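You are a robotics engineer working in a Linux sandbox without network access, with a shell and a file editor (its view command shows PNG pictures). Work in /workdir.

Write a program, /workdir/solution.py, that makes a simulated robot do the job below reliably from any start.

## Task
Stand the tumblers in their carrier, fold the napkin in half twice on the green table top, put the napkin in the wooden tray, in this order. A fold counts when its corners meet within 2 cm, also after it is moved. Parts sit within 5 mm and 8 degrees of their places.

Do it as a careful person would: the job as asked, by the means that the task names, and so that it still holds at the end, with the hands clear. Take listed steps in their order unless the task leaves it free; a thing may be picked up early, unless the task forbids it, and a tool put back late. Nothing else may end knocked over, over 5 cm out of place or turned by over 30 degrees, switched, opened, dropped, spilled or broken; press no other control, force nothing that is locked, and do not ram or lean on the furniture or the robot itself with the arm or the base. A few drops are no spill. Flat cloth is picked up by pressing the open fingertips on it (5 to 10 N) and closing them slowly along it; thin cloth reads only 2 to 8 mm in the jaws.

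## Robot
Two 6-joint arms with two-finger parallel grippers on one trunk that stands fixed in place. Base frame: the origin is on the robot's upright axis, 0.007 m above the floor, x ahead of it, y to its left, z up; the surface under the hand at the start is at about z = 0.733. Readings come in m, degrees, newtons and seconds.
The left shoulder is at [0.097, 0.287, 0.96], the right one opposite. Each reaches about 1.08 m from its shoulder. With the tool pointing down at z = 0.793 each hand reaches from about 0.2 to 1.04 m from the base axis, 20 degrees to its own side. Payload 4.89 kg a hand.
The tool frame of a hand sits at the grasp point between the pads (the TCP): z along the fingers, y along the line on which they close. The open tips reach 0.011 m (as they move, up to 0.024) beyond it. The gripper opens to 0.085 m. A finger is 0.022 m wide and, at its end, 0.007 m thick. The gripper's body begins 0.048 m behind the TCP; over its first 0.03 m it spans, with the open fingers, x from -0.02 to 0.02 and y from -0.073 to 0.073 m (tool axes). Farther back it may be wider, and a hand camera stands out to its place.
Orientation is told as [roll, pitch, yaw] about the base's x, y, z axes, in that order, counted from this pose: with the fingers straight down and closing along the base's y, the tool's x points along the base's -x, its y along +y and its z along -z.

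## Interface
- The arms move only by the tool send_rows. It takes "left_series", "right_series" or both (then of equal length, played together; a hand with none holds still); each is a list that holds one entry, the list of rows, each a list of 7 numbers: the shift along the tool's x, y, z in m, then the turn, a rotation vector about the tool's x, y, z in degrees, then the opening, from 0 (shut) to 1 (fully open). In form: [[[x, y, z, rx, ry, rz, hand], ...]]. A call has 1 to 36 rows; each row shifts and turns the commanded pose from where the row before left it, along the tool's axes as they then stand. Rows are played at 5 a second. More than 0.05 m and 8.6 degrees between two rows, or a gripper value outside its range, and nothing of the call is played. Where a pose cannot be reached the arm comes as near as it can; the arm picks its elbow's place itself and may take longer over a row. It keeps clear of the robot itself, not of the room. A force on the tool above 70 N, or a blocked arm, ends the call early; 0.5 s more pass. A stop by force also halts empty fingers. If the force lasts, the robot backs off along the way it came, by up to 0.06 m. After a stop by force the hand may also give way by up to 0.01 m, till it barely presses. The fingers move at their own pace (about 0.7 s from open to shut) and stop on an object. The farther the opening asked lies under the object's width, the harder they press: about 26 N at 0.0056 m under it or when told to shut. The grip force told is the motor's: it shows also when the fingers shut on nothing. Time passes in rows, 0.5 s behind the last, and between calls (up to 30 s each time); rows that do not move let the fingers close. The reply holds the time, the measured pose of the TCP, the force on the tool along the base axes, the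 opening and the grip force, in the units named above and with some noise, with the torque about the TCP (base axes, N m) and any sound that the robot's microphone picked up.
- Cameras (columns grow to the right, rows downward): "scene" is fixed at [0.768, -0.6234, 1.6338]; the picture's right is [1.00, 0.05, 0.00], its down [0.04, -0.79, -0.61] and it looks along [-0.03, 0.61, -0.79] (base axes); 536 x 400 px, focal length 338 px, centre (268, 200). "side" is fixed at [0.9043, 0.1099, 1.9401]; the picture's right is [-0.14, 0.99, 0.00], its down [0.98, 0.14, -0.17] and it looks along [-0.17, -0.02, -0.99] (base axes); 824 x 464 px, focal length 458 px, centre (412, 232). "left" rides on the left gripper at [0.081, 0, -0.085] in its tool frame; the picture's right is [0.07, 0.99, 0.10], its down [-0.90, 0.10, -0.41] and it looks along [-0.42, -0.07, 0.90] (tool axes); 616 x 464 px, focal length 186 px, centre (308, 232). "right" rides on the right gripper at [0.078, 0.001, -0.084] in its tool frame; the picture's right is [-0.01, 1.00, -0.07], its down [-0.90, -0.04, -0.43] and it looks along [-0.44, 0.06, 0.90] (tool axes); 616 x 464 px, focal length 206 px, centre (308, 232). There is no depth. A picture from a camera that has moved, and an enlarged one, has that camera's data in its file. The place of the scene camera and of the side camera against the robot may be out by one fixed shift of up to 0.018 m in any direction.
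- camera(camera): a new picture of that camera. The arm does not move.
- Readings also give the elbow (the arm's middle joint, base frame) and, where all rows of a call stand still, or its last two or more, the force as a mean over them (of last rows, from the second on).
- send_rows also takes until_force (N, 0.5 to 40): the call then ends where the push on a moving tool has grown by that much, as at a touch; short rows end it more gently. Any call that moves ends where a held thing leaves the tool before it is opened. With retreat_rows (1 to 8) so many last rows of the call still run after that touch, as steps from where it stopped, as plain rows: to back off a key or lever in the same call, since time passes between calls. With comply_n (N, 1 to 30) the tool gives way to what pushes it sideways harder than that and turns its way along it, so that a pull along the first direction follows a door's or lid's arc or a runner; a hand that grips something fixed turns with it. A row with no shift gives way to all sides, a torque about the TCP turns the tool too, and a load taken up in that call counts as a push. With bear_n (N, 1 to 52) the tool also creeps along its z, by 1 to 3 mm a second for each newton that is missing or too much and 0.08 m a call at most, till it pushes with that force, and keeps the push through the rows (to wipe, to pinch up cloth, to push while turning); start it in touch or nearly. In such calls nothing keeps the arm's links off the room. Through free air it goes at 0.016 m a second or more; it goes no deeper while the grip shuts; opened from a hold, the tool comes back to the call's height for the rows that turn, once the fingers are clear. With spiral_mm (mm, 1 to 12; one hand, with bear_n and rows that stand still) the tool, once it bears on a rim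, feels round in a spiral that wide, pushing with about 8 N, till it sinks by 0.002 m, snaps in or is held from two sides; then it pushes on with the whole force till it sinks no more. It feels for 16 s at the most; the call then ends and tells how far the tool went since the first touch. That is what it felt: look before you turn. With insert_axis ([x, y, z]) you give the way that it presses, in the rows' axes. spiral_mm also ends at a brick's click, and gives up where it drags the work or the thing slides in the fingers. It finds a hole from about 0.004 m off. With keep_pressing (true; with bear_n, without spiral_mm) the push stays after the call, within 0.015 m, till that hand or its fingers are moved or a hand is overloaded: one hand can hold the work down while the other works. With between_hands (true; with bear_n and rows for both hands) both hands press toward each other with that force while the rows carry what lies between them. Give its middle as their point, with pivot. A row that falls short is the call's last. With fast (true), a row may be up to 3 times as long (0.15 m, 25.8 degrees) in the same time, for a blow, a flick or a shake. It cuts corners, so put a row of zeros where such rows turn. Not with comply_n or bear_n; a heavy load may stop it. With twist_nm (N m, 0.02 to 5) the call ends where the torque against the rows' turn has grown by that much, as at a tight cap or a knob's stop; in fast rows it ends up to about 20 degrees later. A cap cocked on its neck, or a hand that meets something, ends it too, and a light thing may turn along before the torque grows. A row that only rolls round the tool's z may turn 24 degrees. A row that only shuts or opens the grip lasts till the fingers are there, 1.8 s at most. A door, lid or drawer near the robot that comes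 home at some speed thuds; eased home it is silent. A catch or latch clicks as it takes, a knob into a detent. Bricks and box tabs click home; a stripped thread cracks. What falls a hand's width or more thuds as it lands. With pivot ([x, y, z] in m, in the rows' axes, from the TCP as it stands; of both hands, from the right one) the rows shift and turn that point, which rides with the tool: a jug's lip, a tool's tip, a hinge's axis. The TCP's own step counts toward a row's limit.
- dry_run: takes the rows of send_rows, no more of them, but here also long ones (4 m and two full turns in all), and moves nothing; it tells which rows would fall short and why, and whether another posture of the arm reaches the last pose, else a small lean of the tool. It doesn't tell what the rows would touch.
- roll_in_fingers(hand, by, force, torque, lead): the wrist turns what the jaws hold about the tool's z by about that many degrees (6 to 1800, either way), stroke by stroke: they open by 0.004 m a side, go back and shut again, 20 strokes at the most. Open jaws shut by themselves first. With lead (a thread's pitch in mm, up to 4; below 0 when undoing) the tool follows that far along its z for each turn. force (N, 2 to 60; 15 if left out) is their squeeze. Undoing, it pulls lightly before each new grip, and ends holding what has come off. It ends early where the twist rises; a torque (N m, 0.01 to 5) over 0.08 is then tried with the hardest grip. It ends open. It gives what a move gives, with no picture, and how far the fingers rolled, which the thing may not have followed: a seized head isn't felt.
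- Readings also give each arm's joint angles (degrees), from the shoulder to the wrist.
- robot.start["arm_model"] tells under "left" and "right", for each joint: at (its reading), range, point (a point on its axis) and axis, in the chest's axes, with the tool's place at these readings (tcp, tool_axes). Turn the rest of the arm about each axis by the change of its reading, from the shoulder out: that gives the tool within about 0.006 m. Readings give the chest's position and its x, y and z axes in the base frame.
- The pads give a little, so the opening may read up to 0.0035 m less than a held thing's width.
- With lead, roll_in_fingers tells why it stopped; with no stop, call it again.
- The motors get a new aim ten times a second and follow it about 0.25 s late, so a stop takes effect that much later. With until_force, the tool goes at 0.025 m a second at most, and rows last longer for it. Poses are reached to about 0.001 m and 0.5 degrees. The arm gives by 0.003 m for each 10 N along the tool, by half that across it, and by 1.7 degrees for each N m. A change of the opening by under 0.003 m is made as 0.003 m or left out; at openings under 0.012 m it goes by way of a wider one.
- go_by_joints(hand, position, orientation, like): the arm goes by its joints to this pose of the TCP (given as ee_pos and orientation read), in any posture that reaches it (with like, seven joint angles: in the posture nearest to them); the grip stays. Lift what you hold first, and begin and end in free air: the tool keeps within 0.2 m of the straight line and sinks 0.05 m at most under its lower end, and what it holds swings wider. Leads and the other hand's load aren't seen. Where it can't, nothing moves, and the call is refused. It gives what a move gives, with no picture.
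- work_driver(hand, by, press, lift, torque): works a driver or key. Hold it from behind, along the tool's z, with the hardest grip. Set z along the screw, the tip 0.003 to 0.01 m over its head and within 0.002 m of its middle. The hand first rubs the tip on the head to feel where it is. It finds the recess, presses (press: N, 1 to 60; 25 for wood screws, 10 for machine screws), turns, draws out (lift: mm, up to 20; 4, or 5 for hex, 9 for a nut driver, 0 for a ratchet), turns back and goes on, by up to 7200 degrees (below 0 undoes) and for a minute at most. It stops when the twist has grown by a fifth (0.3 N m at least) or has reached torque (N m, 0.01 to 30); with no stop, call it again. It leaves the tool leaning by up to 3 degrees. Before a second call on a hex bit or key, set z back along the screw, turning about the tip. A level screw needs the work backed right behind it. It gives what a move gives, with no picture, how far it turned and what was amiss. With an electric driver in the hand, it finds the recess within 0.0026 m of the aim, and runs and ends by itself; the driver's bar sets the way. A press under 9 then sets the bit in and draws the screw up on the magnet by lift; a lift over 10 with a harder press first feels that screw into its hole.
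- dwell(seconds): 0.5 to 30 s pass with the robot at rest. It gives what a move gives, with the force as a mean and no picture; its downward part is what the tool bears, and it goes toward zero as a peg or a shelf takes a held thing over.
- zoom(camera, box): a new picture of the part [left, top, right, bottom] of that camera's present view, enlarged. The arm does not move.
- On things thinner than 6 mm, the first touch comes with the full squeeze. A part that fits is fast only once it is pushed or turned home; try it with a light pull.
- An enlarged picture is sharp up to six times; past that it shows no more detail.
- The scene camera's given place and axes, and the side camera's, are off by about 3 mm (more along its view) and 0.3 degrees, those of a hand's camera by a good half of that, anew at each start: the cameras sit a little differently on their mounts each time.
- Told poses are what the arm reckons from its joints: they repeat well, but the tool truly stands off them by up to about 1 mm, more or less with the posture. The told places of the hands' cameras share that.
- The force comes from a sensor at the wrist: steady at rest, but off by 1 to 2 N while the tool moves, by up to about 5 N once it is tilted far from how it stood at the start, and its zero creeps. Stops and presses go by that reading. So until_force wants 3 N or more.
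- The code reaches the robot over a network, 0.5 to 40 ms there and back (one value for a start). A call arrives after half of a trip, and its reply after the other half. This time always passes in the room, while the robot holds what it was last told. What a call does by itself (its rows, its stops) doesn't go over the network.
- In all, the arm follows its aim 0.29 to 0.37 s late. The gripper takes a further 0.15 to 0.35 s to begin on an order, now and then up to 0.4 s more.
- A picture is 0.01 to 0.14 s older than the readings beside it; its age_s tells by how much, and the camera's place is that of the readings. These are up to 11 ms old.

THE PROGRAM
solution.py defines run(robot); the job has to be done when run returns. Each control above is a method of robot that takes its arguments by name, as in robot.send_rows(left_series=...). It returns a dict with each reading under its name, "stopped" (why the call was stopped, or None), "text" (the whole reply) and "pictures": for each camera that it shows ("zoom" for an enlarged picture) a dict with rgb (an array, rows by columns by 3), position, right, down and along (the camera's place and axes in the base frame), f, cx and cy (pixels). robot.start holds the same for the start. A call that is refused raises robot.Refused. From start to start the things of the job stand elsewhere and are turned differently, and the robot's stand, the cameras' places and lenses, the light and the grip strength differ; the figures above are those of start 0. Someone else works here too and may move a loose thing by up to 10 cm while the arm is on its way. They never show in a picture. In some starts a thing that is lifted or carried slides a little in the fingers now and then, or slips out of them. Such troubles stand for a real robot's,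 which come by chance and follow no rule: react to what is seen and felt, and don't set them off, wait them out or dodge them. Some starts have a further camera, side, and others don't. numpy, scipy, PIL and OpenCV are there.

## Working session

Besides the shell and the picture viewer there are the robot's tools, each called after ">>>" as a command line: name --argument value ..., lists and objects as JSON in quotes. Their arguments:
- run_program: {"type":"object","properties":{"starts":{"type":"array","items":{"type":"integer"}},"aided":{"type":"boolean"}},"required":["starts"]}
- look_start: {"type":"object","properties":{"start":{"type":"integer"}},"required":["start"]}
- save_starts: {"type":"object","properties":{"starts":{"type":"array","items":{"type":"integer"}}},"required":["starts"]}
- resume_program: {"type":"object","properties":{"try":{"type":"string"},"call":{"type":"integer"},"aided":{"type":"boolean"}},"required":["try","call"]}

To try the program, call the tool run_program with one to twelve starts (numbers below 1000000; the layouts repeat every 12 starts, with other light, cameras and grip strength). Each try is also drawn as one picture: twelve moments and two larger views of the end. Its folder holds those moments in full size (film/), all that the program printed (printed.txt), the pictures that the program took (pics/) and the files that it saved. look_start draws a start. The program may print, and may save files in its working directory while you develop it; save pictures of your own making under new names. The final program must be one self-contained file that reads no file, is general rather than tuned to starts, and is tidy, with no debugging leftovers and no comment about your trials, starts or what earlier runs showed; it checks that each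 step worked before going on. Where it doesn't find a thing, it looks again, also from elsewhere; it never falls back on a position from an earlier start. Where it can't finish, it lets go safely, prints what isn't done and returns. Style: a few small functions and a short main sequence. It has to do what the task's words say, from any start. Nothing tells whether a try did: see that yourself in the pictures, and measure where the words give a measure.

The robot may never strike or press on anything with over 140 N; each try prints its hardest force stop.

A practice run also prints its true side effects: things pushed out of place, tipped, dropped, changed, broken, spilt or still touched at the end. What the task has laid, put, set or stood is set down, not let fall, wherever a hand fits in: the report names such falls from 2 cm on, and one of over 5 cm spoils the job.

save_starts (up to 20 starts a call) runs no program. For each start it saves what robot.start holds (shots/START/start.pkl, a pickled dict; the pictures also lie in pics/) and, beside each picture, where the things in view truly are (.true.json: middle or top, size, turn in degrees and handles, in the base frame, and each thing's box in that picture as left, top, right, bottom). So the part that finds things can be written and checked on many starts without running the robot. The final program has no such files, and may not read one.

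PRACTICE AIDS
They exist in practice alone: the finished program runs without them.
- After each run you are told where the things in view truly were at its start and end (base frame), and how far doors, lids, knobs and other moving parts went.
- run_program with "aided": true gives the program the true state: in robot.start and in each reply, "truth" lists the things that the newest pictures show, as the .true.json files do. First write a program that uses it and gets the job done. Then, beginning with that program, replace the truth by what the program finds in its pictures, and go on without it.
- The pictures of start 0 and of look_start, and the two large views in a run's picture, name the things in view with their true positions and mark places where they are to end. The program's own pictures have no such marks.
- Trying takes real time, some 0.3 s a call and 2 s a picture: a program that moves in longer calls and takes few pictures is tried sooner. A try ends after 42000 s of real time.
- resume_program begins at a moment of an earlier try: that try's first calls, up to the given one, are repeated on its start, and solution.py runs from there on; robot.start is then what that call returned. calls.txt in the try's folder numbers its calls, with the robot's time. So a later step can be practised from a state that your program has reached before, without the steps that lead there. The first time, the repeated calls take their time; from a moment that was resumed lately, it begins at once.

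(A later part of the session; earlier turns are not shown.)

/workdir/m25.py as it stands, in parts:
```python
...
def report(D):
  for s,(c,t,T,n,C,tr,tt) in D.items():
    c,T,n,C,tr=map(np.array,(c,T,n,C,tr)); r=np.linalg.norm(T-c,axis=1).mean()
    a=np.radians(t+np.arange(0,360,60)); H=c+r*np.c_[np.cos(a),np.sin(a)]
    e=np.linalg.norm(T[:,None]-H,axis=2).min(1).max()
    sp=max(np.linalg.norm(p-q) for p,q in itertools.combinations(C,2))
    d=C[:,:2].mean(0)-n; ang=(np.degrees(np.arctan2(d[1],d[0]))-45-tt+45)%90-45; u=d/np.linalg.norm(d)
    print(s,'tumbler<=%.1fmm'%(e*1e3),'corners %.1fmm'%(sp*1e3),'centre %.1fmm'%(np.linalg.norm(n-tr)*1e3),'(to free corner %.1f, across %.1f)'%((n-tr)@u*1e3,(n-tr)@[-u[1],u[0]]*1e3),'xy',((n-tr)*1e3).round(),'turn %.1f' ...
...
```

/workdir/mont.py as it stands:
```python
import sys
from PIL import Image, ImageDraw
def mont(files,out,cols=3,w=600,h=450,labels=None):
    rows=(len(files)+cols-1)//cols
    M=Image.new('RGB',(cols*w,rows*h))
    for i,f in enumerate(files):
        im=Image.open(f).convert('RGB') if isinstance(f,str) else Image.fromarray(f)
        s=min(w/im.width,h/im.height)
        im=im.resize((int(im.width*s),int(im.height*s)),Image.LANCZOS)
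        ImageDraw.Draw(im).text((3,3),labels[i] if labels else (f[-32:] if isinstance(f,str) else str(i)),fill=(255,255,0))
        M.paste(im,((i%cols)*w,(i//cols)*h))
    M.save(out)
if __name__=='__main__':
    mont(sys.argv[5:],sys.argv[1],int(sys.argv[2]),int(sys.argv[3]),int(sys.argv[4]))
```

View /workdir/runs/030_start267/film.png

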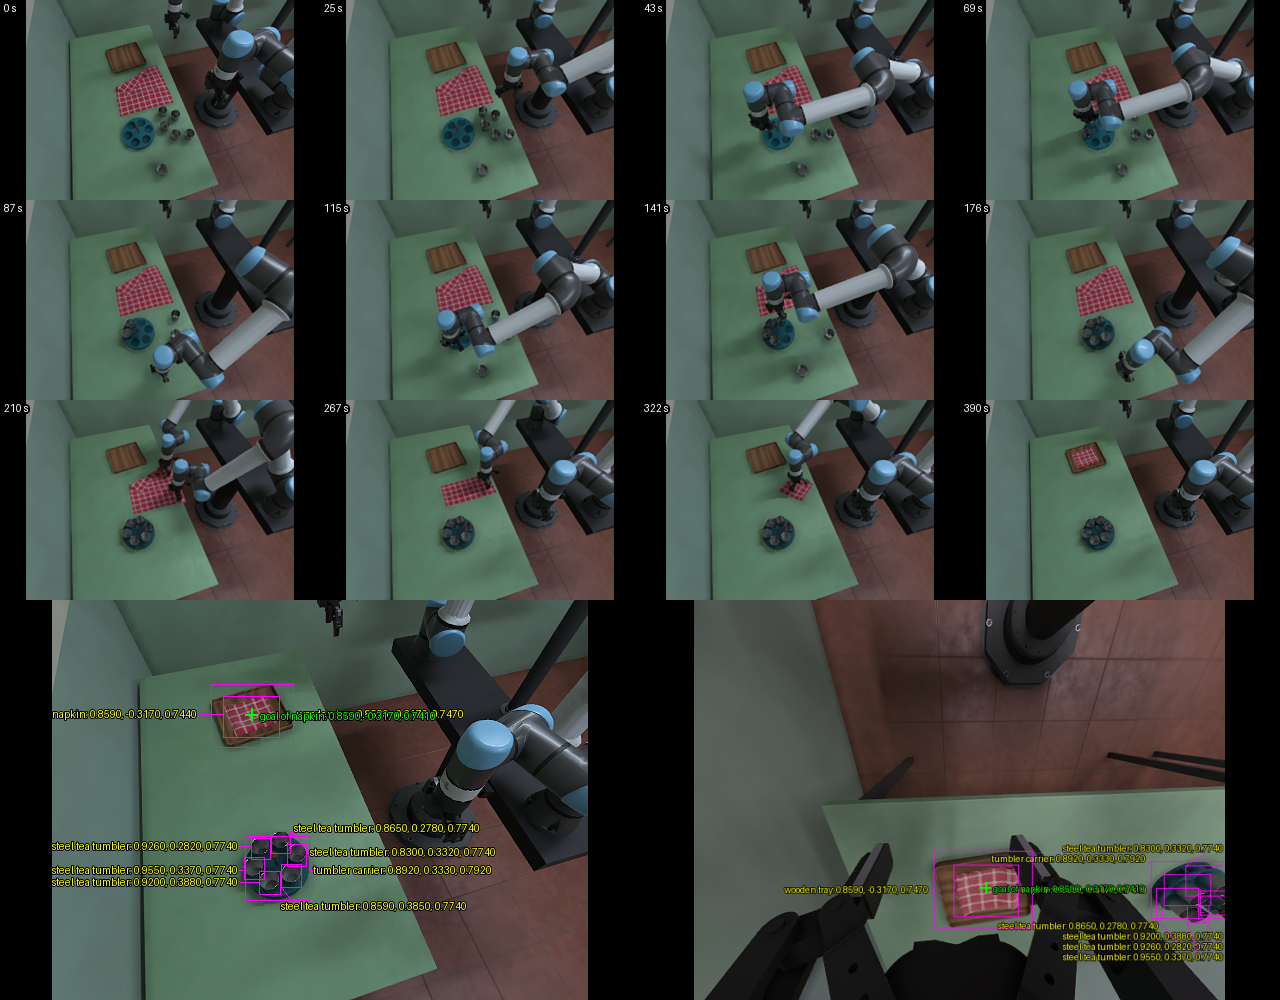

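View /workdir/runs/030_start264/film.png

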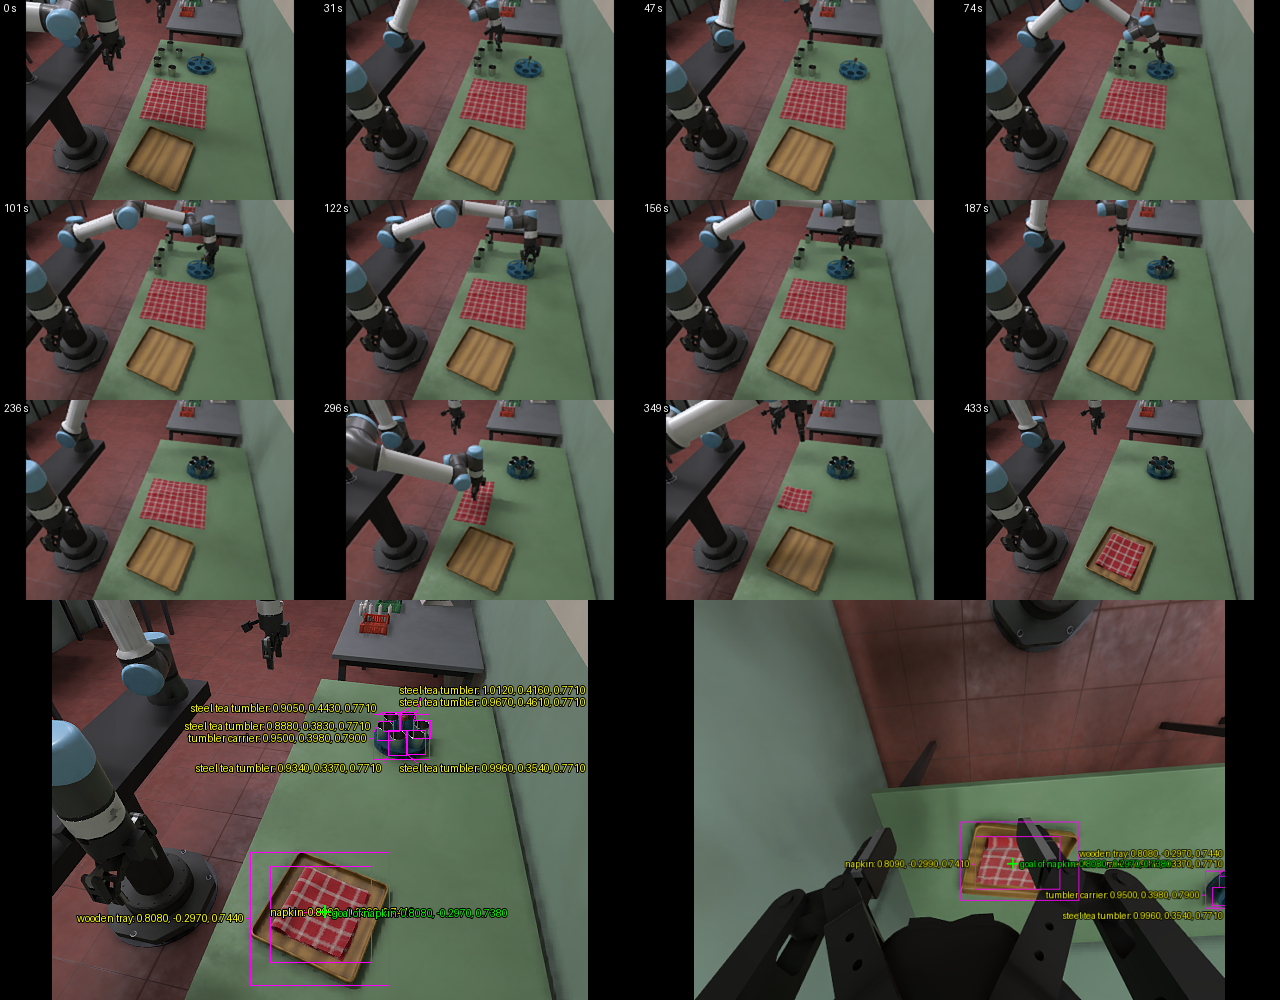

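>>> run_program --starts '[272,273,274,275,276,277,278,279,280,281,282,283]'

```text
start 272: the program ran to its end; ended at 371 s after 243 calls; force stops 0; side effects: none; picture: runs/031_start272/film.png
truly, at the start (base frame, m): tumbler carrier middle [0.942, 0.376, 0.793], turned 86.0 degrees; steel tea tumbler middle [0.692, 0.306, 0.77], turned -13.0 degrees; steel tea tumbler middle [0.774, 0.495, 0.77], turned -135.0 degrees; steel tea tumbler middle [0.652, 0.426, 0.77], turned 81.0 degrees; steel tea tumbler middle [0.77, 0.232, 0.77], turned -125.0 degrees; steel tea tumbler middle [0.777, 0.334, 0.77], turned 173.0 degrees; steel tea tumbler middle [0.783, 0.413, 0.77], turned -83.0 degrees; napkin middle [0.883, 0.004, 0.737], its own corners [[0.692, 0.165, 0.737], [0.718, -0.186, 0.737], [1.075, -0.159, 0.737], [1.047, 0.193, 0.737]], 100% lying open; green table top top [1.003, 0.013, 0.736], turned -86.0 degrees; tea tray top [0.904, -0.365, 0.741], turned -116.0 degrees
truly, at the end (base frame, m): tumbler carrier middle [0.942, 0.376, 0.793], turned 86.0 degrees; steel tea tumbler middle [0.89, 0.412, 0.774], turned -13.0 degrees; steel tea tumbler middle [0.947, 0.438, 0.774], turned 171.0 degrees; steel tea tumbler middle [0.884, 0.35, 0.774], turned 105.0 degrees; steel tea tumbler middle [0.938, 0.315, 0.774], turned -89.0 degrees; steel tea tumbler middle [0.992, 0.341, 0.774], turned -73.0 degrees; steel tea tumbler middle [1.0, 0.403, 0.774], turned -124.0 degrees; napkin middle [0.905, -0.365, 0.745], its own corners [[0.942, -0.47, 0.755], [0.943, -0.474, 0.749], [0.944, -0.478, 0.744], [0.938, -0.471, 0.754]], 26% lying open; green table top top [1.003, 0.013, 0.736], turned -86.0 degrees; tea tray top [0.904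, -0.365, 0.741], turned -116.0 degrees

start 273: the program ran to its end; ended at 373 s after 251 calls; force stops 0; side effects: none; picture: runs/031_start273/film.png
truly, at the start (base frame, m): tumbler carrier middle [0.967, 0.445, 0.803], turned -25.0 degrees; steel tea tumbler middle [0.643, 0.311, 0.781], turned 165.0 degrees; steel tea tumbler middle [0.606, 0.411, 0.781], turned 111.0 degrees; steel tea tumbler middle [0.602, 0.532, 0.781], turned -131.0 degrees; steel tea tumbler middle [0.785, 0.324, 0.781], turned -82.0 degrees; steel tea tumbler middle [0.666, 0.569, 0.781], turned -8.0 degrees; steel tea tumbler middle [0.778, 0.464, 0.781], turned -12.0 degrees; napkin middle [0.815, 0.099, 0.749], its own corners [[0.639, 0.258, 0.747], [0.666, -0.094, 0.747], [0.797, -0.003, 0.747], [0.995, 0.277, 0.76]], 82% lying open; green table top top [0.95, 0.106, 0.746], turned -86.0 degrees; tea tray top [0.809, -0.239, 0.751], turned -85.0 degrees; wooden tray middle [0.809, -0.239, 0.757], turned -85.0 degrees
truly, at the end (base frame, m): tumbler carrier middle [0.965, 0.446, 0.803], turned -26.0 degrees; steel tea tumbler middle [0.968, 0.384, 0.784], turned -160.0 degrees; steel tea tumbler middle [0.912, 0.412, 0.784], turned 109.0 degrees; steel tea tumbler middle [0.907, 0.473, 0.784], turned -43.0 degrees; steel tea tumbler middle [1.017, 0.483, 0.784], turned -58.0 degrees; steel tea tumbler middle [0.96, 0.51, 0.784], turned -40.0 degrees; steel tea tumbler middle [1.021, 0.417, 0.784], turned -56.0 degrees; napkin middle [0.813, -0.24, 0.753], its own corners [[0.901, -0.315, 0.754], [0.901, -0.316, 0.753], [0.9, -0.316, 0.752], [0.895, -0.314, 0.756]], 26% lying open; green table top top [0.95, 0.106, 0.746], turned -86.0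 degrees; tea tray top [0.809, -0.239, 0.751], turned -85.0 degrees; wooden tray middle [0.809, -0.239, 0.757], turned -85.0 degrees
Looking again, because the tumbler is no longer where it was.

start 274: the program ran to its end; ended at 345 s after 235 calls; force stops 0; side effects: none; picture: runs/031_start274/film.png
truly, at the start (base frame, m): tumbler carrier middle [0.922, 0.419, 0.803], turned 23.0 degrees; steel tea tumbler middle [0.868, 0.616, 0.78], turned -176.0 degrees; steel tea tumbler middle [0.675, 0.301, 0.78], turned 136.0 degrees; steel tea tumbler middle [0.681, 0.52, 0.78], turned -131.0 degrees; steel tea tumbler middle [0.764, 0.302, 0.78], turned -71.0 degrees; steel tea tumbler middle [0.758, 0.436, 0.78], turned -102.0 degrees; steel tea tumbler middle [0.692, 0.375, 0.78], turned 75.0 degrees; napkin middle [0.874, 0.071, 0.747], its own corners [[0.686, 0.236, 0.746], [0.706, -0.116, 0.746], [1.063, -0.095, 0.746], [1.042, 0.257, 0.746]], 99% lying open; green table top top [0.971, 0.083, 0.746], turned -89.0 degrees; tea tray top [0.877, -0.323, 0.751], turned -117.0 degrees
truly, at the end (base frame, m): tumbler carrier middle [0.921, 0.421, 0.803], turned 24.0 degrees; steel tea tumbler middle [0.978, 0.448, 0.784], turned -179.0 degrees; steel tea tumbler middle [0.862, 0.395, 0.784], turned 99.0 degrees; steel tea tumbler middle [0.87, 0.459, 0.784], turned -128.0 degrees; steel tea tumbler middle [0.926, 0.484, 0.784], turned -119.0 degrees; steel tea tumbler middle [0.973, 0.383, 0.784], turned 12.0 degrees; steel tea tumbler middle [0.913, 0.358, 0.784], turned 88.0 degrees; napkin middle [0.877, -0.325, 0.753], its own corners [[0.91, -0.437, 0.753], [0.907, -0.438, 0.752], [0.908, -0.439, 0.751], [0.908,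 -0.435, 0.755]], 26% lying open; green table top top [0.971, 0.083, 0.746], turned -89.0 degrees; tea tray top [0.877, -0.323, 0.751], turned -117.0 degrees

start 275: the program ran to its end; ended at 361 s after 244 calls; force stops 0; side effects: none; picture: runs/031_start275/film.png
truly, at the start (base frame, m): tumbler carrier middle [0.898, 0.373, 0.797], turned 117.0 degrees; steel tea tumbler middle [0.604, 0.285, 0.774], turned -103.0 degrees; steel tea tumbler middle [0.612, 0.395, 0.774], turned -90.0 degrees; steel tea tumbler middle [0.599, 0.562, 0.774], turned -41.0 degrees; steel tea tumbler middle [0.708, 0.284, 0.774], turned -93.0 degrees; steel tea tumbler middle [0.752, 0.415, 0.774], turned -116.0 degrees; steel tea tumbler middle [0.75, 0.54, 0.774], turned -15.0 degrees; napkin middle [0.806, 0.069, 0.738], its own corners [[0.608, 0.222, 0.738], [0.65, -0.128, 0.738], [1.005, -0.085, 0.738], [0.962, 0.265, 0.738]], 100% lying open; green table top top [0.925, 0.084, 0.737], turned -83.0 degrees; tea tray top [0.854, -0.327, 0.742], turned -100.0 degrees
truly, at the end (base frame, m): tumbler carrier middle [0.895, 0.373, 0.797], turned 117.0 degrees; steel tea tumbler middle [0.857, 0.317, 0.778], turned -103.0 degrees; steel tea tumbler middle [0.864, 0.434, 0.778], turned -109.0 degrees; steel tea tumbler middle [0.827, 0.377, 0.778], turned 18.0 degrees; steel tea tumbler middle [0.923, 0.313, 0.778], turned -34.0 degrees; steel tea tumbler middle [0.96, 0.369, 0.778], turned 3.0 degrees; steel tea tumbler middle [0.93, 0.43, 0.778], turned -94.0 degrees; napkin middle [0.855, -0.327, 0.745], its own corners [[0.921, -0.42, 0.745], [0.924, -0.423, 0.744], [0.924, -0.425, 0.743], [0.916, -0.421, 0.747]], 26% lying open;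 green table top top [0.925, 0.084, 0.737], turned -83.0 degrees; tea tray top [0.854, -0.327, 0.742], turned -100.0 degrees; wooden tray middle [0.854, -0.327, 0.748], turned -100.0 degrees

start 276: the program ran to its end; ended at 496 s after 316 calls; force stops 0; side effects: none; picture: runs/031_start276/film.png
truly, at the start (base frame, m): tumbler carrier middle [0.947, 0.45, 0.79], turned -45.0 degrees; steel tea tumbler middle [0.661, 0.309, 0.767], turned -81.0 degrees; steel tea tumbler middle [0.639, 0.391, 0.767], turned -85.0 degrees; steel tea tumbler middle [0.693, 0.63, 0.767], turned -56.0 degrees; steel tea tumbler middle [0.759, 0.311, 0.767], turned -90.0 degrees; steel tea tumbler middle [0.645, 0.513, 0.767], turned -174.0 degrees; steel tea tumbler middle [0.777, 0.533, 0.767], turned -83.0 degrees; napkin middle [0.823, 0.071, 0.734], its own corners [[0.645, 0.248, 0.733], [0.644, -0.105, 0.733], [1.001, -0.106, 0.733], [1.002, 0.247, 0.733]], 100% lying open; green table top top [0.938, 0.091, 0.733], turned -90.0 degrees; tea tray top [0.808, -0.298, 0.738], turned -103.0 degrees; wooden tray middle [0.808, -0.298, 0.744], turned -103.0 degrees
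truly, at the end (base frame, m): tumbler carrier middle [0.935, 0.447, 0.79], turned -46.0 degrees; steel tea tumbler middle [0.978, 0.403, 0.771], turned 21.0 degrees; steel tea tumbler middle [0.889, 0.492, 0.771], turned -103.0 degrees; steel tea tumbler middle [0.951, 0.507, 0.771], turned -108.0 degrees; steel tea tumbler middle [0.872, 0.431, 0.771], turned 156.0 degrees; steel tea tumbler middle [0.917, 0.387, 0.771], turned -138.0 degrees; steel tea tumbler middle [0.995, 0.463, 0.771], turned -99.0 degrees; napkin middle [0.805, -0.297, 0.74], its own corners [[0.866, -0.396, 0.74], [0.867, -0.398, 0.739], [0.872, -0.398, 0.738], [0.859, -0.397, 0.742]], 26% lying open; green table top top [0.938, 0.091, 0.733], turned -90.0 degrees; tea tray top [0.808, -0.298, 0.738], turned -103.0 degrees; wooden tray middle [0.808, -0.298, 0.744], turned -103.0 degrees
Looking again, because the tumbler did not go into its hole.
Looking again, because the tumbler did not go into its hole.
Looking again, because the tumbler is no longer where it was.
Looking again, because the tumbler did not go into its hole.

start 277: the program ran to its end; ended at 386 s after 253 calls; force stops 0; side effects: none; picture: runs/031_start277/film.png
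truly, at the start (base frame, m): tumbler carrier middle [0.913, 0.456, 0.805], turned -90.0 degrees; steel tea tumbler middle [0.657, 0.364, 0.783], turned -159.0 degrees; steel tea tumbler middle [0.599, 0.458, 0.783], turned 98.0 degrees; steel tea tumbler middle [0.777, 0.408, 0.783], turned 81.0 degrees; steel tea tumbler middle [0.81, 0.652, 0.783], turned 14.0 degrees; steel tea tumbler middle [0.664, 0.607, 0.783], turned -93.0 degrees; steel tea tumbler middle [0.691, 0.534, 0.783], turned -154.0 degrees; napkin middle [0.855, 0.113, 0.749], its own corners [[0.662, 0.272, 0.749], [0.693, -0.079, 0.749], [1.049, -0.047, 0.749], [1.017, 0.304, 0.749]], 100% lying open; green table top top [0.961, 0.137, 0.748], turned -84.0 degrees; tea tray top [0.843, -0.249, 0.753], turned -88.0 degrees; wooden tray middle [0.843, -0.249, 0.759], turned -88.0 degrees
truly, at the end (base frame, m): tumbler carrier middle [0.91, 0.454, 0.805], turned -89.0 degrees; steel tea tumbler middle [0.909, 0.391, 0.787], turned -122.0 degrees; steel tea tumbler middle [0.855, 0.421, 0.787], turned 56.0 degrees; steel tea tumbler middle [0.963, 0.486, 0.787], turned -37.0 degrees; steel tea tumbler middle [0.964, 0.423, 0.787], turned 128.0 degrees; steel tea tumbler middle [0.854, 0.485, 0.787], turned -96.0 degrees; steel tea tumbler middle [0.908, 0.517, 0.787], turned -177.0 degrees; napkin middle [0.845, -0.251, 0.755], its own corners [[0.765, -0.338, 0.755], [0.764, -0.337, 0.755], [0.764, -0.338, 0.754], [0.764, -0.333, 0.757]], 26% lying open; green table top top [0.961, 0.137, 0.748], turned -84.0 degrees; tea tray top [0.843, -0.249, 0.753], turned -88.0 degrees

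start 278: the program ran to its end; ended at 374 s after 243 calls; force stops 0; side effects: none; picture: runs/031_start278/film.png
truly, at the start (base frame, m): tumbler carrier middle [0.897, 0.402, 0.806], turned 96.0 degrees; steel tea tumbler middle [0.632, 0.297, 0.782], turned 51.0 degrees; steel tea tumbler middle [0.633, 0.41, 0.782], turned -87.0 degrees; steel tea tumbler middle [0.596, 0.617, 0.782], turned -85.0 degrees; steel tea tumbler middle [0.712, 0.308, 0.782], turned 178.0 degrees; steel tea tumbler middle [0.717, 0.458, 0.782], turned -83.0 degrees; steel tea tumbler middle [0.707, 0.575, 0.782], turned 101.0 degrees; napkin middle [0.817, 0.068, 0.747], its own corners [[0.622, 0.226, 0.747], [0.655, -0.125, 0.747], [1.011, -0.091, 0.747], [0.978, 0.26, 0.747]], 100% lying open; green table top top [0.944, 0.088, 0.746], turned -85.0 degrees; tea tray top [0.897, -0.291, 0.751], turned -57.0 degrees
truly, at the end (base frame, m): tumbler carrier middle [0.897, 0.402, 0.806], turned 96.0 degrees; steel tea tumbler middle [0.904, 0.337, 0.786], turned 93.0 degrees; steel tea tumbler middle [0.843, 0.363, 0.786], turned -87.0 degrees; steel tea tumbler middle [0.836, 0.431, 0.786], turned -43.0 degrees; steel tea tumbler middle [0.952, 0.44, 0.786], turned 77.0 degrees; steel tea tumbler middle [0.958, 0.376, 0.786], turned 31.0 degrees; steel tea tumbler middle [0.89, 0.468, 0.786], turned 60.0 degrees; napkin middle [0.897, -0.291, 0.755], its own corners [[0.874, -0.406, 0.754], [0.874, -0.406, 0.753], [0.875, -0.407, 0.751], [0.87, -0.404, 0.757]], 26% lying open; green table top top [0.944, 0.088, 0.746], turned -85.0 degrees; tea tray top [0.897, -0.291, 0.751], turned -57.0 degrees

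start 279: the program ran to its end; ended at 370 s after 245 calls; force stops 0; side effects: none; picture: runs/031_start279/film.png
truly, at the start (base frame, m): tumbler carrier middle [0.892, 0.333, 0.792], turned -178.0 degrees; steel tea tumbler middle [0.654, 0.296, 0.77], turned 33.0 degrees; steel tea tumbler middle [0.694, 0.414, 0.77], turned -177.0 degrees; steel tea tumbler middle [0.617, 0.432, 0.77], turned -35.0 degrees; steel tea tumbler middle [0.721, 0.251, 0.77], turned -113.0 degrees; steel tea tumbler middle [0.736, 0.344, 0.77], turned -83.0 degrees; steel tea tumbler middle [0.818, 0.57, 0.77], turned 51.0 degrees; napkin middle [0.802, 0.025, 0.739], its own corners [[0.624, 0.186, 0.736], [0.647, -0.171, 0.739], [0.9, 0.051, 0.738], [0.981, 0.191, 0.736]], 83% lying open; green table top top [0.925, 0.015, 0.736], turned -89.0 degrees; tea tray top [0.859, -0.317, 0.741], turned -82.0 degrees
truly, at the end (base frame, m): tumbler carrier middle [0.891, 0.333, 0.792], turned -178.0 degrees; steel tea tumbler middle [0.861, 0.279, 0.774], turned 46.0 degrees; steel tea tumbler middle [0.856, 0.386, 0.774], turned 169.0 degrees; steel tea tumbler middle [0.827, 0.33, 0.774], turned -100.0 degrees; steel tea tumbler middle [0.923, 0.282, 0.774], turned -38.0 degrees; steel tea tumbler middle [0.953, 0.336, 0.774], turned -35.0 degrees; steel tea tumbler middle [0.919, 0.389, 0.774], turned -20.0 degrees; napkin middle [0.857, -0.318, 0.744], its own corners [[0.784, -0.41, 0.745], [0.789, -0.416, 0.743], [0.79, -0.414, 0.742], [0.784, -0.406, 0.747]], 26% lying open; green table top top [0.925, 0.015, 0.736], turned -89.0 degrees; tea tray top [0.859, -0.317, 0.741], turned -82.0 degrees; wooden tray middle [0.859, -0.317, 0.747],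 turned -82.0 degrees

start 280: the program ran to its end; ended at 379 s after 250 calls; force stops 0; side effects: none; picture: runs/031_start280/film.png
truly, at the start (base frame, m): tumbler carrier middle [0.889, 0.51, 0.793], turned -154.0 degrees; steel tea tumbler middle [0.633, 0.363, 0.771], turned 144.0 degrees; steel tea tumbler middle [0.612, 0.457, 0.771], turned -107.0 degrees; steel tea tumbler middle [0.6, 0.537, 0.771], turned -78.0 degrees; steel tea tumbler middle [0.736, 0.363, 0.771], turned -72.0 degrees; steel tea tumbler middle [0.69, 0.477, 0.771], turned 61.0 degrees; steel tea tumbler middle [0.727, 0.593, 0.771], turned -2.0 degrees; napkin middle [0.88, 0.135, 0.737], its own corners [[0.688, 0.294, 0.737], [0.717, -0.056, 0.737], [1.073, -0.026, 0.737], [1.043, 0.325, 0.737]], 100% lying open; green table top top [0.941, 0.15, 0.736], turned -86.0 degrees; tea tray top [0.815, -0.228, 0.741], turned -120.0 degrees; wooden tray middle [0.815, -0.228, 0.746], turned -120.0 degrees
truly, at the end (base frame, m): tumbler carrier middle [0.888, 0.51, 0.793], turned -154.0 degrees; steel tea tumbler middle [0.883, 0.447, 0.775], turned -180.0 degrees; steel tea tumbler middle [0.83, 0.482, 0.775], turned -149.0 degrees; steel tea tumbler middle [0.834, 0.546, 0.775], turned -47.0 degrees; steel tea tumbler middle [0.94, 0.475, 0.775], turned -132.0 degrees; steel tea tumbler middle [0.892, 0.574, 0.775], turned 13.0 degrees; steel tea tumbler middle [0.946, 0.539, 0.775], turned -116.0 degrees; napkin middle [0.816, -0.228, 0.744], its own corners [[0.847, -0.341, 0.743], [0.847, -0.341, 0.742], [0.846, -0.343, 0.741], [0.844, -0.341, 0.746]], 26% lying open; green table top top [0.941, 0.15, 0.736], turned -86.0 degrees; tea tray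 top [0.815, -0.228, 0.741], turned -120.0 degrees; wooden tray middle [0.815, -0.228, 0.746], turned -120.0 degrees
Looking again, because the tumbler is no longer where it was.

start 281: the program ran to its end; ended at 504 s after 327 calls; force stops 0; side effects: none; picture: runs/031_start281/film.png
truly, at the start (base frame, m): tumbler carrier middle [0.938, 0.169, 0.794], turned -67.0 degrees; steel tea tumbler middle [0.669, 0.13, 0.772], turned 163.0 degrees; steel tea tumbler middle [0.693, 0.472, 0.772], turned 13.0 degrees; steel tea tumbler middle [0.697, 0.291, 0.772], turned -92.0 degrees; steel tea tumbler middle [0.91, 0.381, 0.772], turned -127.0 degrees; steel tea tumbler middle [0.766, 0.174, 0.772], turned -95.0 degrees; steel tea tumbler middle [0.814, 0.369, 0.772], turned -83.0 degrees; napkin middle [0.791, -0.124, 0.741], its own corners [[0.645, 0.073, 0.739], [0.604, -0.278, 0.739], [0.959, -0.311, 0.746], [0.845, 0.016, 0.742]], 86% lying open; green table top top [0.921, -0.137, 0.738], turned -97.0 degrees; tea tray top [0.837, -0.527, 0.743], turned -74.0 degrees
truly, at the end (base frame, m): tumbler carrier middle [0.94, 0.17, 0.794], turned -68.0 degrees; steel tea tumbler middle [0.917, 0.229, 0.776], turned 153.0 degrees; steel tea tumbler middle [0.903, 0.121, 0.776], turned 21.0 degrees; steel tea tumbler middle [0.979, 0.22, 0.776], turned -152.0 degrees; steel tea tumbler middle [0.965, 0.113, 0.776], turned -43.0 degrees; steel tea tumbler middle [1.002, 0.163, 0.776], turned -111.0 degrees; steel tea tumbler middle [0.879, 0.18, 0.776], turned -111.0 degrees; napkin middle [0.838, -0.529, 0.745], its own corners [[0.784, -0.63, 0.745], [0.78, -0.631, 0.744], [0.783, -0.634, 0.744], [0.783, -0.627, 0.746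]], 26% lying open; green table top top [0.921, -0.137, 0.738], turned -97.0 degrees; tea tray top [0.837, -0.527, 0.743], turned -74.0 degrees; wooden tray middle [0.837, -0.527, 0.749], turned -74.0 degrees
Looking again, because the tumbler did not go into its hole.
Looking again, because the tumbler did not go into its hole.
Looking again, because stopped in row 13 (left hand): the held thing left the tool; the commanded pose is now the measured one.
Looking again, because the tumbler is no longer where it was.

start 282: the program ran to its end; ended at 442 s after 288 calls; force stops 0; side effects: none; picture: runs/031_start282/film.png
truly, at the start (base frame, m): tumbler carrier middle [0.96, 0.389, 0.8], turned -152.0 degrees; steel tea tumbler middle [0.759, 0.203, 0.775], turned -69.0 degrees; steel tea tumbler middle [0.623, 0.185, 0.775], turned -136.0 degrees; steel tea tumbler middle [0.599, 0.406, 0.775], turned 142.0 degrees; steel tea tumbler middle [0.609, 0.304, 0.775], turned -80.0 degrees; steel tea tumbler middle [0.741, 0.301, 0.775], turned -28.0 degrees; steel tea tumbler middle [0.707, 0.477, 0.775], turned -39.0 degrees; napkin middle [0.836, -0.034, 0.737], its own corners [[0.642, 0.124, 0.737], [0.674, -0.226, 0.737], [1.03, -0.194, 0.737], [0.997, 0.157, 0.737]], 99% lying open; green table top top [0.935, -0.022, 0.736], turned -87.0 degrees; tea tray top [0.842, -0.39, 0.741], turned -90.0 degrees
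truly, at the end (base frame, m): tumbler carrier middle [0.954, 0.39, 0.8], turned -153.0 degrees; steel tea tumbler middle [0.956, 0.461, 0.779], turned -142.0 degrees; steel tea tumbler middle [0.948, 0.32, 0.779], turned -101.0 degrees; steel tea tumbler middle [0.889, 0.358, 0.779], turned 94.0 degrees; steel tea tumbler middle [1.012, 0.351, 0.779], turned 46.0 degrees; steel tea tumbler middle [0.895, 0.428, 0.779], turned -23.0 degrees; steel tea tumbler middle [1.017, 0.421, 0.779], turned -48.0 degrees; napkin middle [0.84, -0.39, 0.743], its own corners [[0.919, -0.467, 0.744], [0.92, -0.472, 0.742], [0.925, -0.472, 0.741], [0.912, -0.467, 0.745]], 25% lying open; green table top top [0.935, -0.022, 0.736], turned -87.0 degrees; tea tray top [0.842, -0.39, 0.741], turned -90.0 degrees; wooden tray middle [0.842, -0.39, 0.747], turned -90.0 degrees
Looking again, because the tumbler did not go into its hole.
Looking again, because the tumbler did not go into its hole.

start 283: the program ran to its end; ended at 417 s after 266 calls; force stops 0; side effects: none; picture: runs/031_start283/film.png
truly, at the start (base frame, m): tumbler carrier middle [0.942, 0.331, 0.792], turned 148.0 degrees; steel tea tumbler middle [0.672, 0.128, 0.768], turned -131.0 degrees; steel tea tumbler middle [0.719, 0.492, 0.768], turned 36.0 degrees; steel tea tumbler middle [0.669, 0.22, 0.768], turned -150.0 degrees; steel tea tumbler middle [0.791, 0.148, 0.768], turned -135.0 degrees; steel tea tumbler middle [0.737, 0.361, 0.768], turned 99.0 degrees; steel tea tumbler middle [0.926, 0.158, 0.768], turned 81.0 degrees; napkin middle [0.855, -0.132, 0.732], its own corners [[0.686, 0.052, 0.732], [0.668, -0.299, 0.732], [1.025, -0.317, 0.732], [1.042, 0.036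, 0.732]], 99% lying open; green table top top [0.953, -0.121, 0.731], turned -93.0 degrees; tea tray top [0.878, -0.514, 0.736], turned -53.0 degrees
truly, at the end (base frame, m): tumbler carrier middle [0.943, 0.331, 0.792], turned 148.0 degrees; steel tea tumbler middle [0.882, 0.301, 0.772], turned -131.0 degrees; steel tea tumbler middle [0.945, 0.401, 0.772], turned 0.0 degrees; steel tea tumbler middle [0.94, 0.264, 0.772], turned -95.0 degrees; steel tea tumbler middle [1.0, 0.295, 0.772], turned -15.0 degrees; steel tea tumbler middle [1.003, 0.364, 0.772], turned 87.0 degrees; steel tea tumbler middle [0.886, 0.369, 0.772], turned 121.0 degrees; napkin middle [0.881, -0.515, 0.739], its own corners [[0.865, -0.631, 0.739], [0.864, -0.631, 0.738], [0.865, -0.632, 0.737], [0.863, -0.629, 0.741]], 26% lying open; green table top top [0.953, -0.121, 0.731], turned -93.0 degrees; tea tray top [0.878, -0.514, 0.736], turned -53.0 degrees
Looking again, because the tumbler is no longer where it was.
```

```bash
cd /workdir && cat > m31.py <<'E'
from m25 import report
D={
272:([0.942,0.376],86,[[0.89,0.412],[0.947,0.438],[0.884,0.35],[0.938,0.315],[0.992,0.341],[1.0,0.403]],[0.905,-0.365],[[0.942,-0.47,0.755],[0.943,-0.474,0.749],[0.944,-0.478,0.744],[0.938,-0.471,0.754]],[0.904,-0.365],-116),
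273:([0.965,0.446],-26,[[0.968,0.384],[0.912,0.412],[0.907,0.473],[1.017,0.483],[0.96,0.51],[1.021,0.417]],[0.813,-0.24],[[0.901,-0.315,0.754],[0.901,-0.316,0.753],[0.9,-0.316,0.752],[0.895,-0.314,0.756]],[0.809,-0.239],-85),
274:([0.921,0.421],24,[[0.978,0.448],[0.862,0.395],[0.87,0.459],[0.926,0.484],[0.973,0.383],[0.913,0.358]],[0.877,-0.325],[[0.91,-0.437,0.753],[0.907,-0.438,0.752],[0.908,-0.439,0.751],[0.908,-0.435,0.755]],[0.877,-0.323],-117),
275:([0.895,0.373],117,[[0.857,0.317],[0.864,0.434],[0.827,0.377],[0.923,0.313],[0.96,0.369],[0.93,0.43]],[0.855,-0.327],[[0.921,-0.42,0.745],[0.924,-0.423,0.744],[0.924,-0.425,0.743],[0.916,-0.421,0.747]],[0.854,-0.327],-100),
276:([0.935,0.447],-46,[[0.978,0.403],[0.889,0.492],[0.951,0.507],[0.872,0.431],[0.917,0.387],[0.995,0.463]],[0.805,-0.297],[[0.866,-0.396,0.74],[0.867,-0.398,0.739],[0.872,-0.398,0.738],[0.859,-0.397,0.742]],[0.808,-0.298],-103),
277:([0.91,0.454],-89,[[0.909,0.391],[0.855,0.421],[0.963,0.486],[0.964,0.423],[0.854,0.485],[0.908,0.517]],[0.845,-0.251],[[0.765,-0.338,0.755],[0.764,-0.337,0.755],[0.764,-0.338,0.754],[0.764,-0.333,0.757]],[0.843,-0.249],-88),
278:([0.897,0.402],96,[[0.904,0.337],[0.843,0.363],[0.836,0.431],[0.952,0.44],[0.958,0.376],[0.89,0.468]],[0.897,-0.291],[[0.874,-0.406,0.754],[0.874,-0.406,0.753],[0.875,-0.407,0.751],[0.87,-0.404,0.757]],[0.897,-0.291],-57),
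279:([0.891,0.333],-178,[[0.861,0.279],[0.856,0.386],[0.827,0.33],[0.923,0.282],[0.953,0.336],[0.919,0.389]],[0.857,-0.318],[[0.784,-0.41,0.745],[0.789,-0.416,0.743],[0.79,-0.414,0.742],[0.784,-0.406,0.747]],[0.859,-0.317],-82),
280:([0.888,0.51],-154,[[0.883,0.447],[0.83,0.482],[0.834,0.546],[0.94,0.475],[0.892,0.574],[0.946,0.539]],[0.816,-0.228],[[0.847,-0.341,0.743],[0.847,-0.341,0.742],[0.846,-0.343,0.741],[0.844,-0.341,0.746]],[0.815,-0.228],-120),
281:([0.94,0.17],-68,[[0.917,0.229],[0.903,0.121],[0.979,0.22],[0.965,0.113],[1.002,0.163],[0.879,0.18]],[0.838,-0.529],[[0.784,-0.63,0.745],[0.78,-0.631,0.744],[0.783,-0.634,0.744],[0.783,-0.627,0.746]],[0.837,-0.527],-74),
282:([0.954,0.39],-153,[[0.956,0.461],[0.948,0.32],[0.889,0.358],[1.012,0.351],[0.895,0.428],[1.017,0.421]],[0.84,-0.39],[[0.919,-0.467,0.744],[0.92,-0.472,0.742],[0.925,-0.472,0.741],[0.912,-0.467,0.745]],[0.842,-0.39],-90),
283:([0.943,0.331],148,[[0.882,0.301],[0.945,0.401],[0.94,0.264],[1.0,0.295],[1.003,0.364],[0.886,0.369]],[0.881,-0.515],[[0.865,-0.631,0.739],[0.864,-0.631,0.738],[0.865,-0.632,0.737],[0.863,-0.629,0.741]],[0.878,-0.514],-53),
}
report(D)
E
python3 m31.py; cat pc.py; grep -n "camera\|zoom" runs/031_start276/calls.txt | head -60 | tr '\n' ';'
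```

```text
272 tumbler<=2.3mm corners 13.7mm centre 1.0mm (to free corner 0.3, across 0.9) xy [1. 0.] turn -0.2
273 tumbler<=1.9mm corners 7.0mm centre 4.1mm (to free corner 3.7, across 1.9) xy [ 4. -1.] turn -1.1
274 tumbler<=1.7mm corners 5.7mm centre 2.0mm (to free corner 1.9, across -0.5) xy [ 0. -2.] turn -2.4
275 tumbler<=2.5mm corners 9.8mm centre 1.0mm (to free corner 0.6, across 0.8) xy [1. 0.] turn -0.2
276 tumbler<=2.3mm corners 13.6mm centre 3.2mm (to free corner -2.4, across -2.0) xy [-3.  1.] turn -0.7
277 tumbler<=2.1mm corners 5.8mm centre 2.8mm (to free corner 0.1, across 2.8) xy [ 2. -2.] turn -0.4
278 tumbler<=2.0mm corners 8.4mm centre 0.0mm (to free corner 0.0, across 0.0) xy [0. 0.] turn 0.3
279 tumbler<=2.2mm corners 11.9mm centre 2.2mm (to free corner 2.0, across -1.0) xy [-2. -1.] turn 0.1
280 tumbler<=1.3mm corners 5.7mm centre 1.0mm (to free corner 0.3, across 1.0) xy [1. 0.] turn -0.2
281 tumbler<=1.8mm corners 7.3mm centre 2.2mm (to free corner 1.3, across 1.8) xy [ 1. -2.] turn 0.3
282 tumbler<=2.4mm corners 14.5mm centre 2.0mm (to free corner -1.4, across -1.4) xy [-2.  0.] turn -0.2
283 tumbler<=2.2mm corners 5.4mm centre 3.2mm (to free corner 0.6, across 3.1) xy [ 3. -1.] turn -0.2
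import glob,sys
from mont import mont
def pic(run,call):
    d='runs/'+run; L=[l.split() for l in open(d+'/calls.txt')]; L=[int(l[0]) for l in L if l[3] in('camera','zoom')]
    F=[f for f in sorted(glob.glob(d+'/pics/*.png')) if '/000_' not in f]
    return F[L.index(call)]
if __name__=='__main__':
    A=[a.split(':') for a in sys.argv[1:]]
    mont([pic(r,int(c)) for r,cs in A for c in cs.split(',')],'v/a.png',3,420,316,[r+' #'+c for r,cs in A for c in cs.split(',')])
2:2 3.2 s camera;3:3 3.2 s camera;4:4 3.3 s camera;9:9 16.1 s camera;10:10 16.1 s camera;12:12 20.1 s camera;13:13 20.2 s camera;15:15 23.3 s camera;16:16 23.3 s camera;20:20 30.3 s camera;21:21 30.4 s zoom;23:23 33.8 s camera;29:29 43.6 s camera;35:35 54.1 s camera;36:36 54.1 s zoom;38:38 57.7 s camera;44:44 67.8 s camera;48:48 72.8 s camera;57:57 91.0 s camera;58:58 91.1 s zoom;60:60 94.5 s camera;66:66 105.8 s camera;72:72 116.4 s camera;73:73 116.4 s zoom;75:75 120.3 s camera;81:81 131.8 s camera;87:87 143.2 s camera;88:88 143.2 s zoom;90:90 146.7 s camera;96:96 156.8 s camera;100:100 161.8 s camera;109:109 180.3 s camera;110:110 180.3 s zoom;112:112 183.8 s camera;116:116 189.2 s camera;117:117 189.2 s zoom;119:119 193.1 s camera;125:125 203.8 s camera;129:129 208.8 s camera;138:138 226.1 s camera;139:139 226.2 s zoom;141:141 230.2 s camera;147:147 240.4 s camera;153:153 251.0 s camera;154:154 251.0 s zoom;156:156 255.3 s camera;162:162 265.3 s camera;168:168 276.5 s camera;169:169 276.5 s zoom;171:171 280.1 s camera;177:177 289.2 s camera;183:183 299.4 s camera;184:184 299.4 s zoom;188:188 307.2 s camera;189:189 307.3 s zoom;191:191 308.5 s camera;192:192 308.6 s zoom;194:194 310.3 s camera;195:195 310.3 s zoom;197:197 314.1 s camera;
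```

View /workdir/runs/031_start281/film.png

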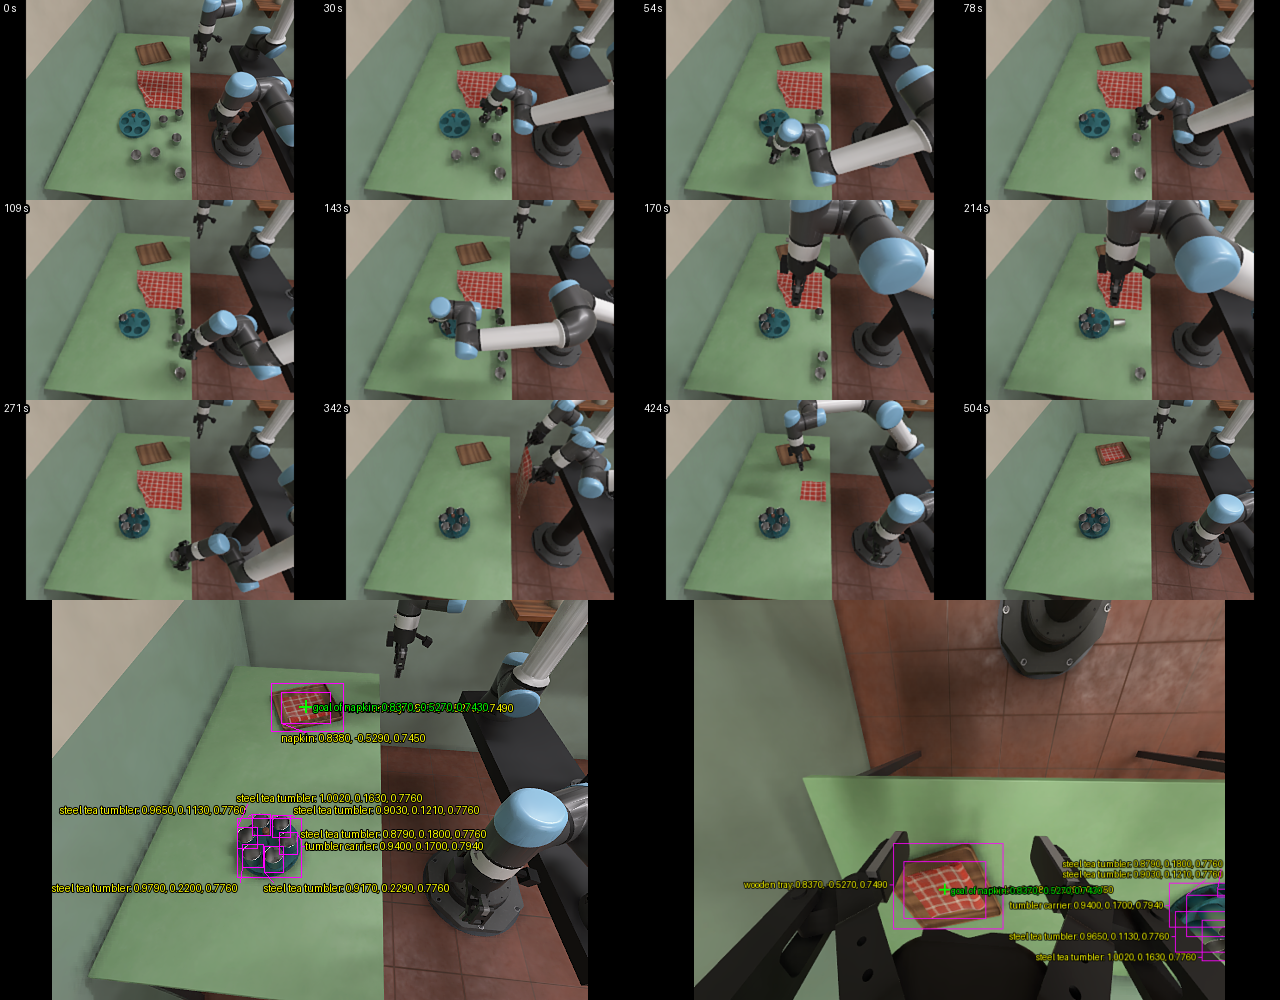

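View /workdir/runs/031_start276/film.png

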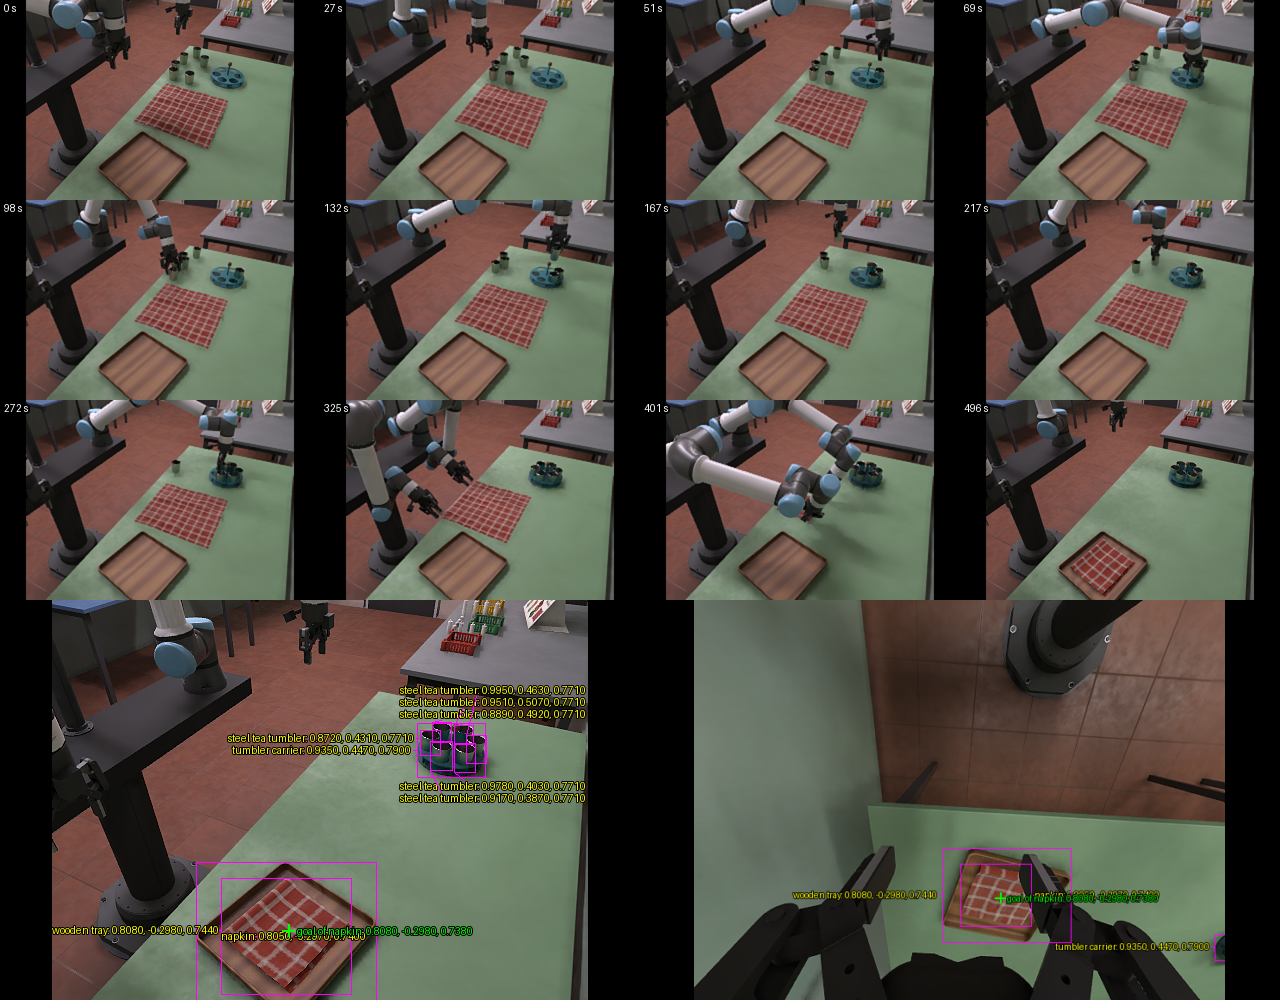

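```bash
cd /workdir && for r in 021 022 023 025 026 030 031; do echo $r hole: $(cat runs/${r}_*/printed.txt | grep -c "into its hole") starts: $(grep -l "into its hole" runs/${r}_*/printed.txt | wc -l) slips: $(cat runs/${r}_*/printed.txt | grep -c "slipped\|left the tool"); done; python3 pc.py 031_start276:29,44,66,96,125,147; sed -n 36,50p runs/031_start276/calls.txt
```

```text
021 hole: 0 starts: 0 slips: 1
022 hole: 0 starts: 0 slips: 4
023 hole: 3 starts: 3 slips: 3
025 hole: 1 starts: 1 slips: 6
026 hole: 0 starts: 0 slips: 5
030 hole: 2 starts: 2 slips: 1
031 hole: 7 starts: 3 slips: 1
36 54.1 s zoom
37 57.7 s send_rows
38 57.7 s camera
39 58.8 s send_rows
40 61.0 s send_rows
41 62.5 s send_rows
42 63.5 s send_rows
43 67.8 s send_rows
44 67.8 s camera
45 69.1 s send_rows
46 71.5 s send_rows
47 72.8 s send_rows
48 72.8 s camera
49 78.0 s send_rows
50 79.2 s send_rows
```

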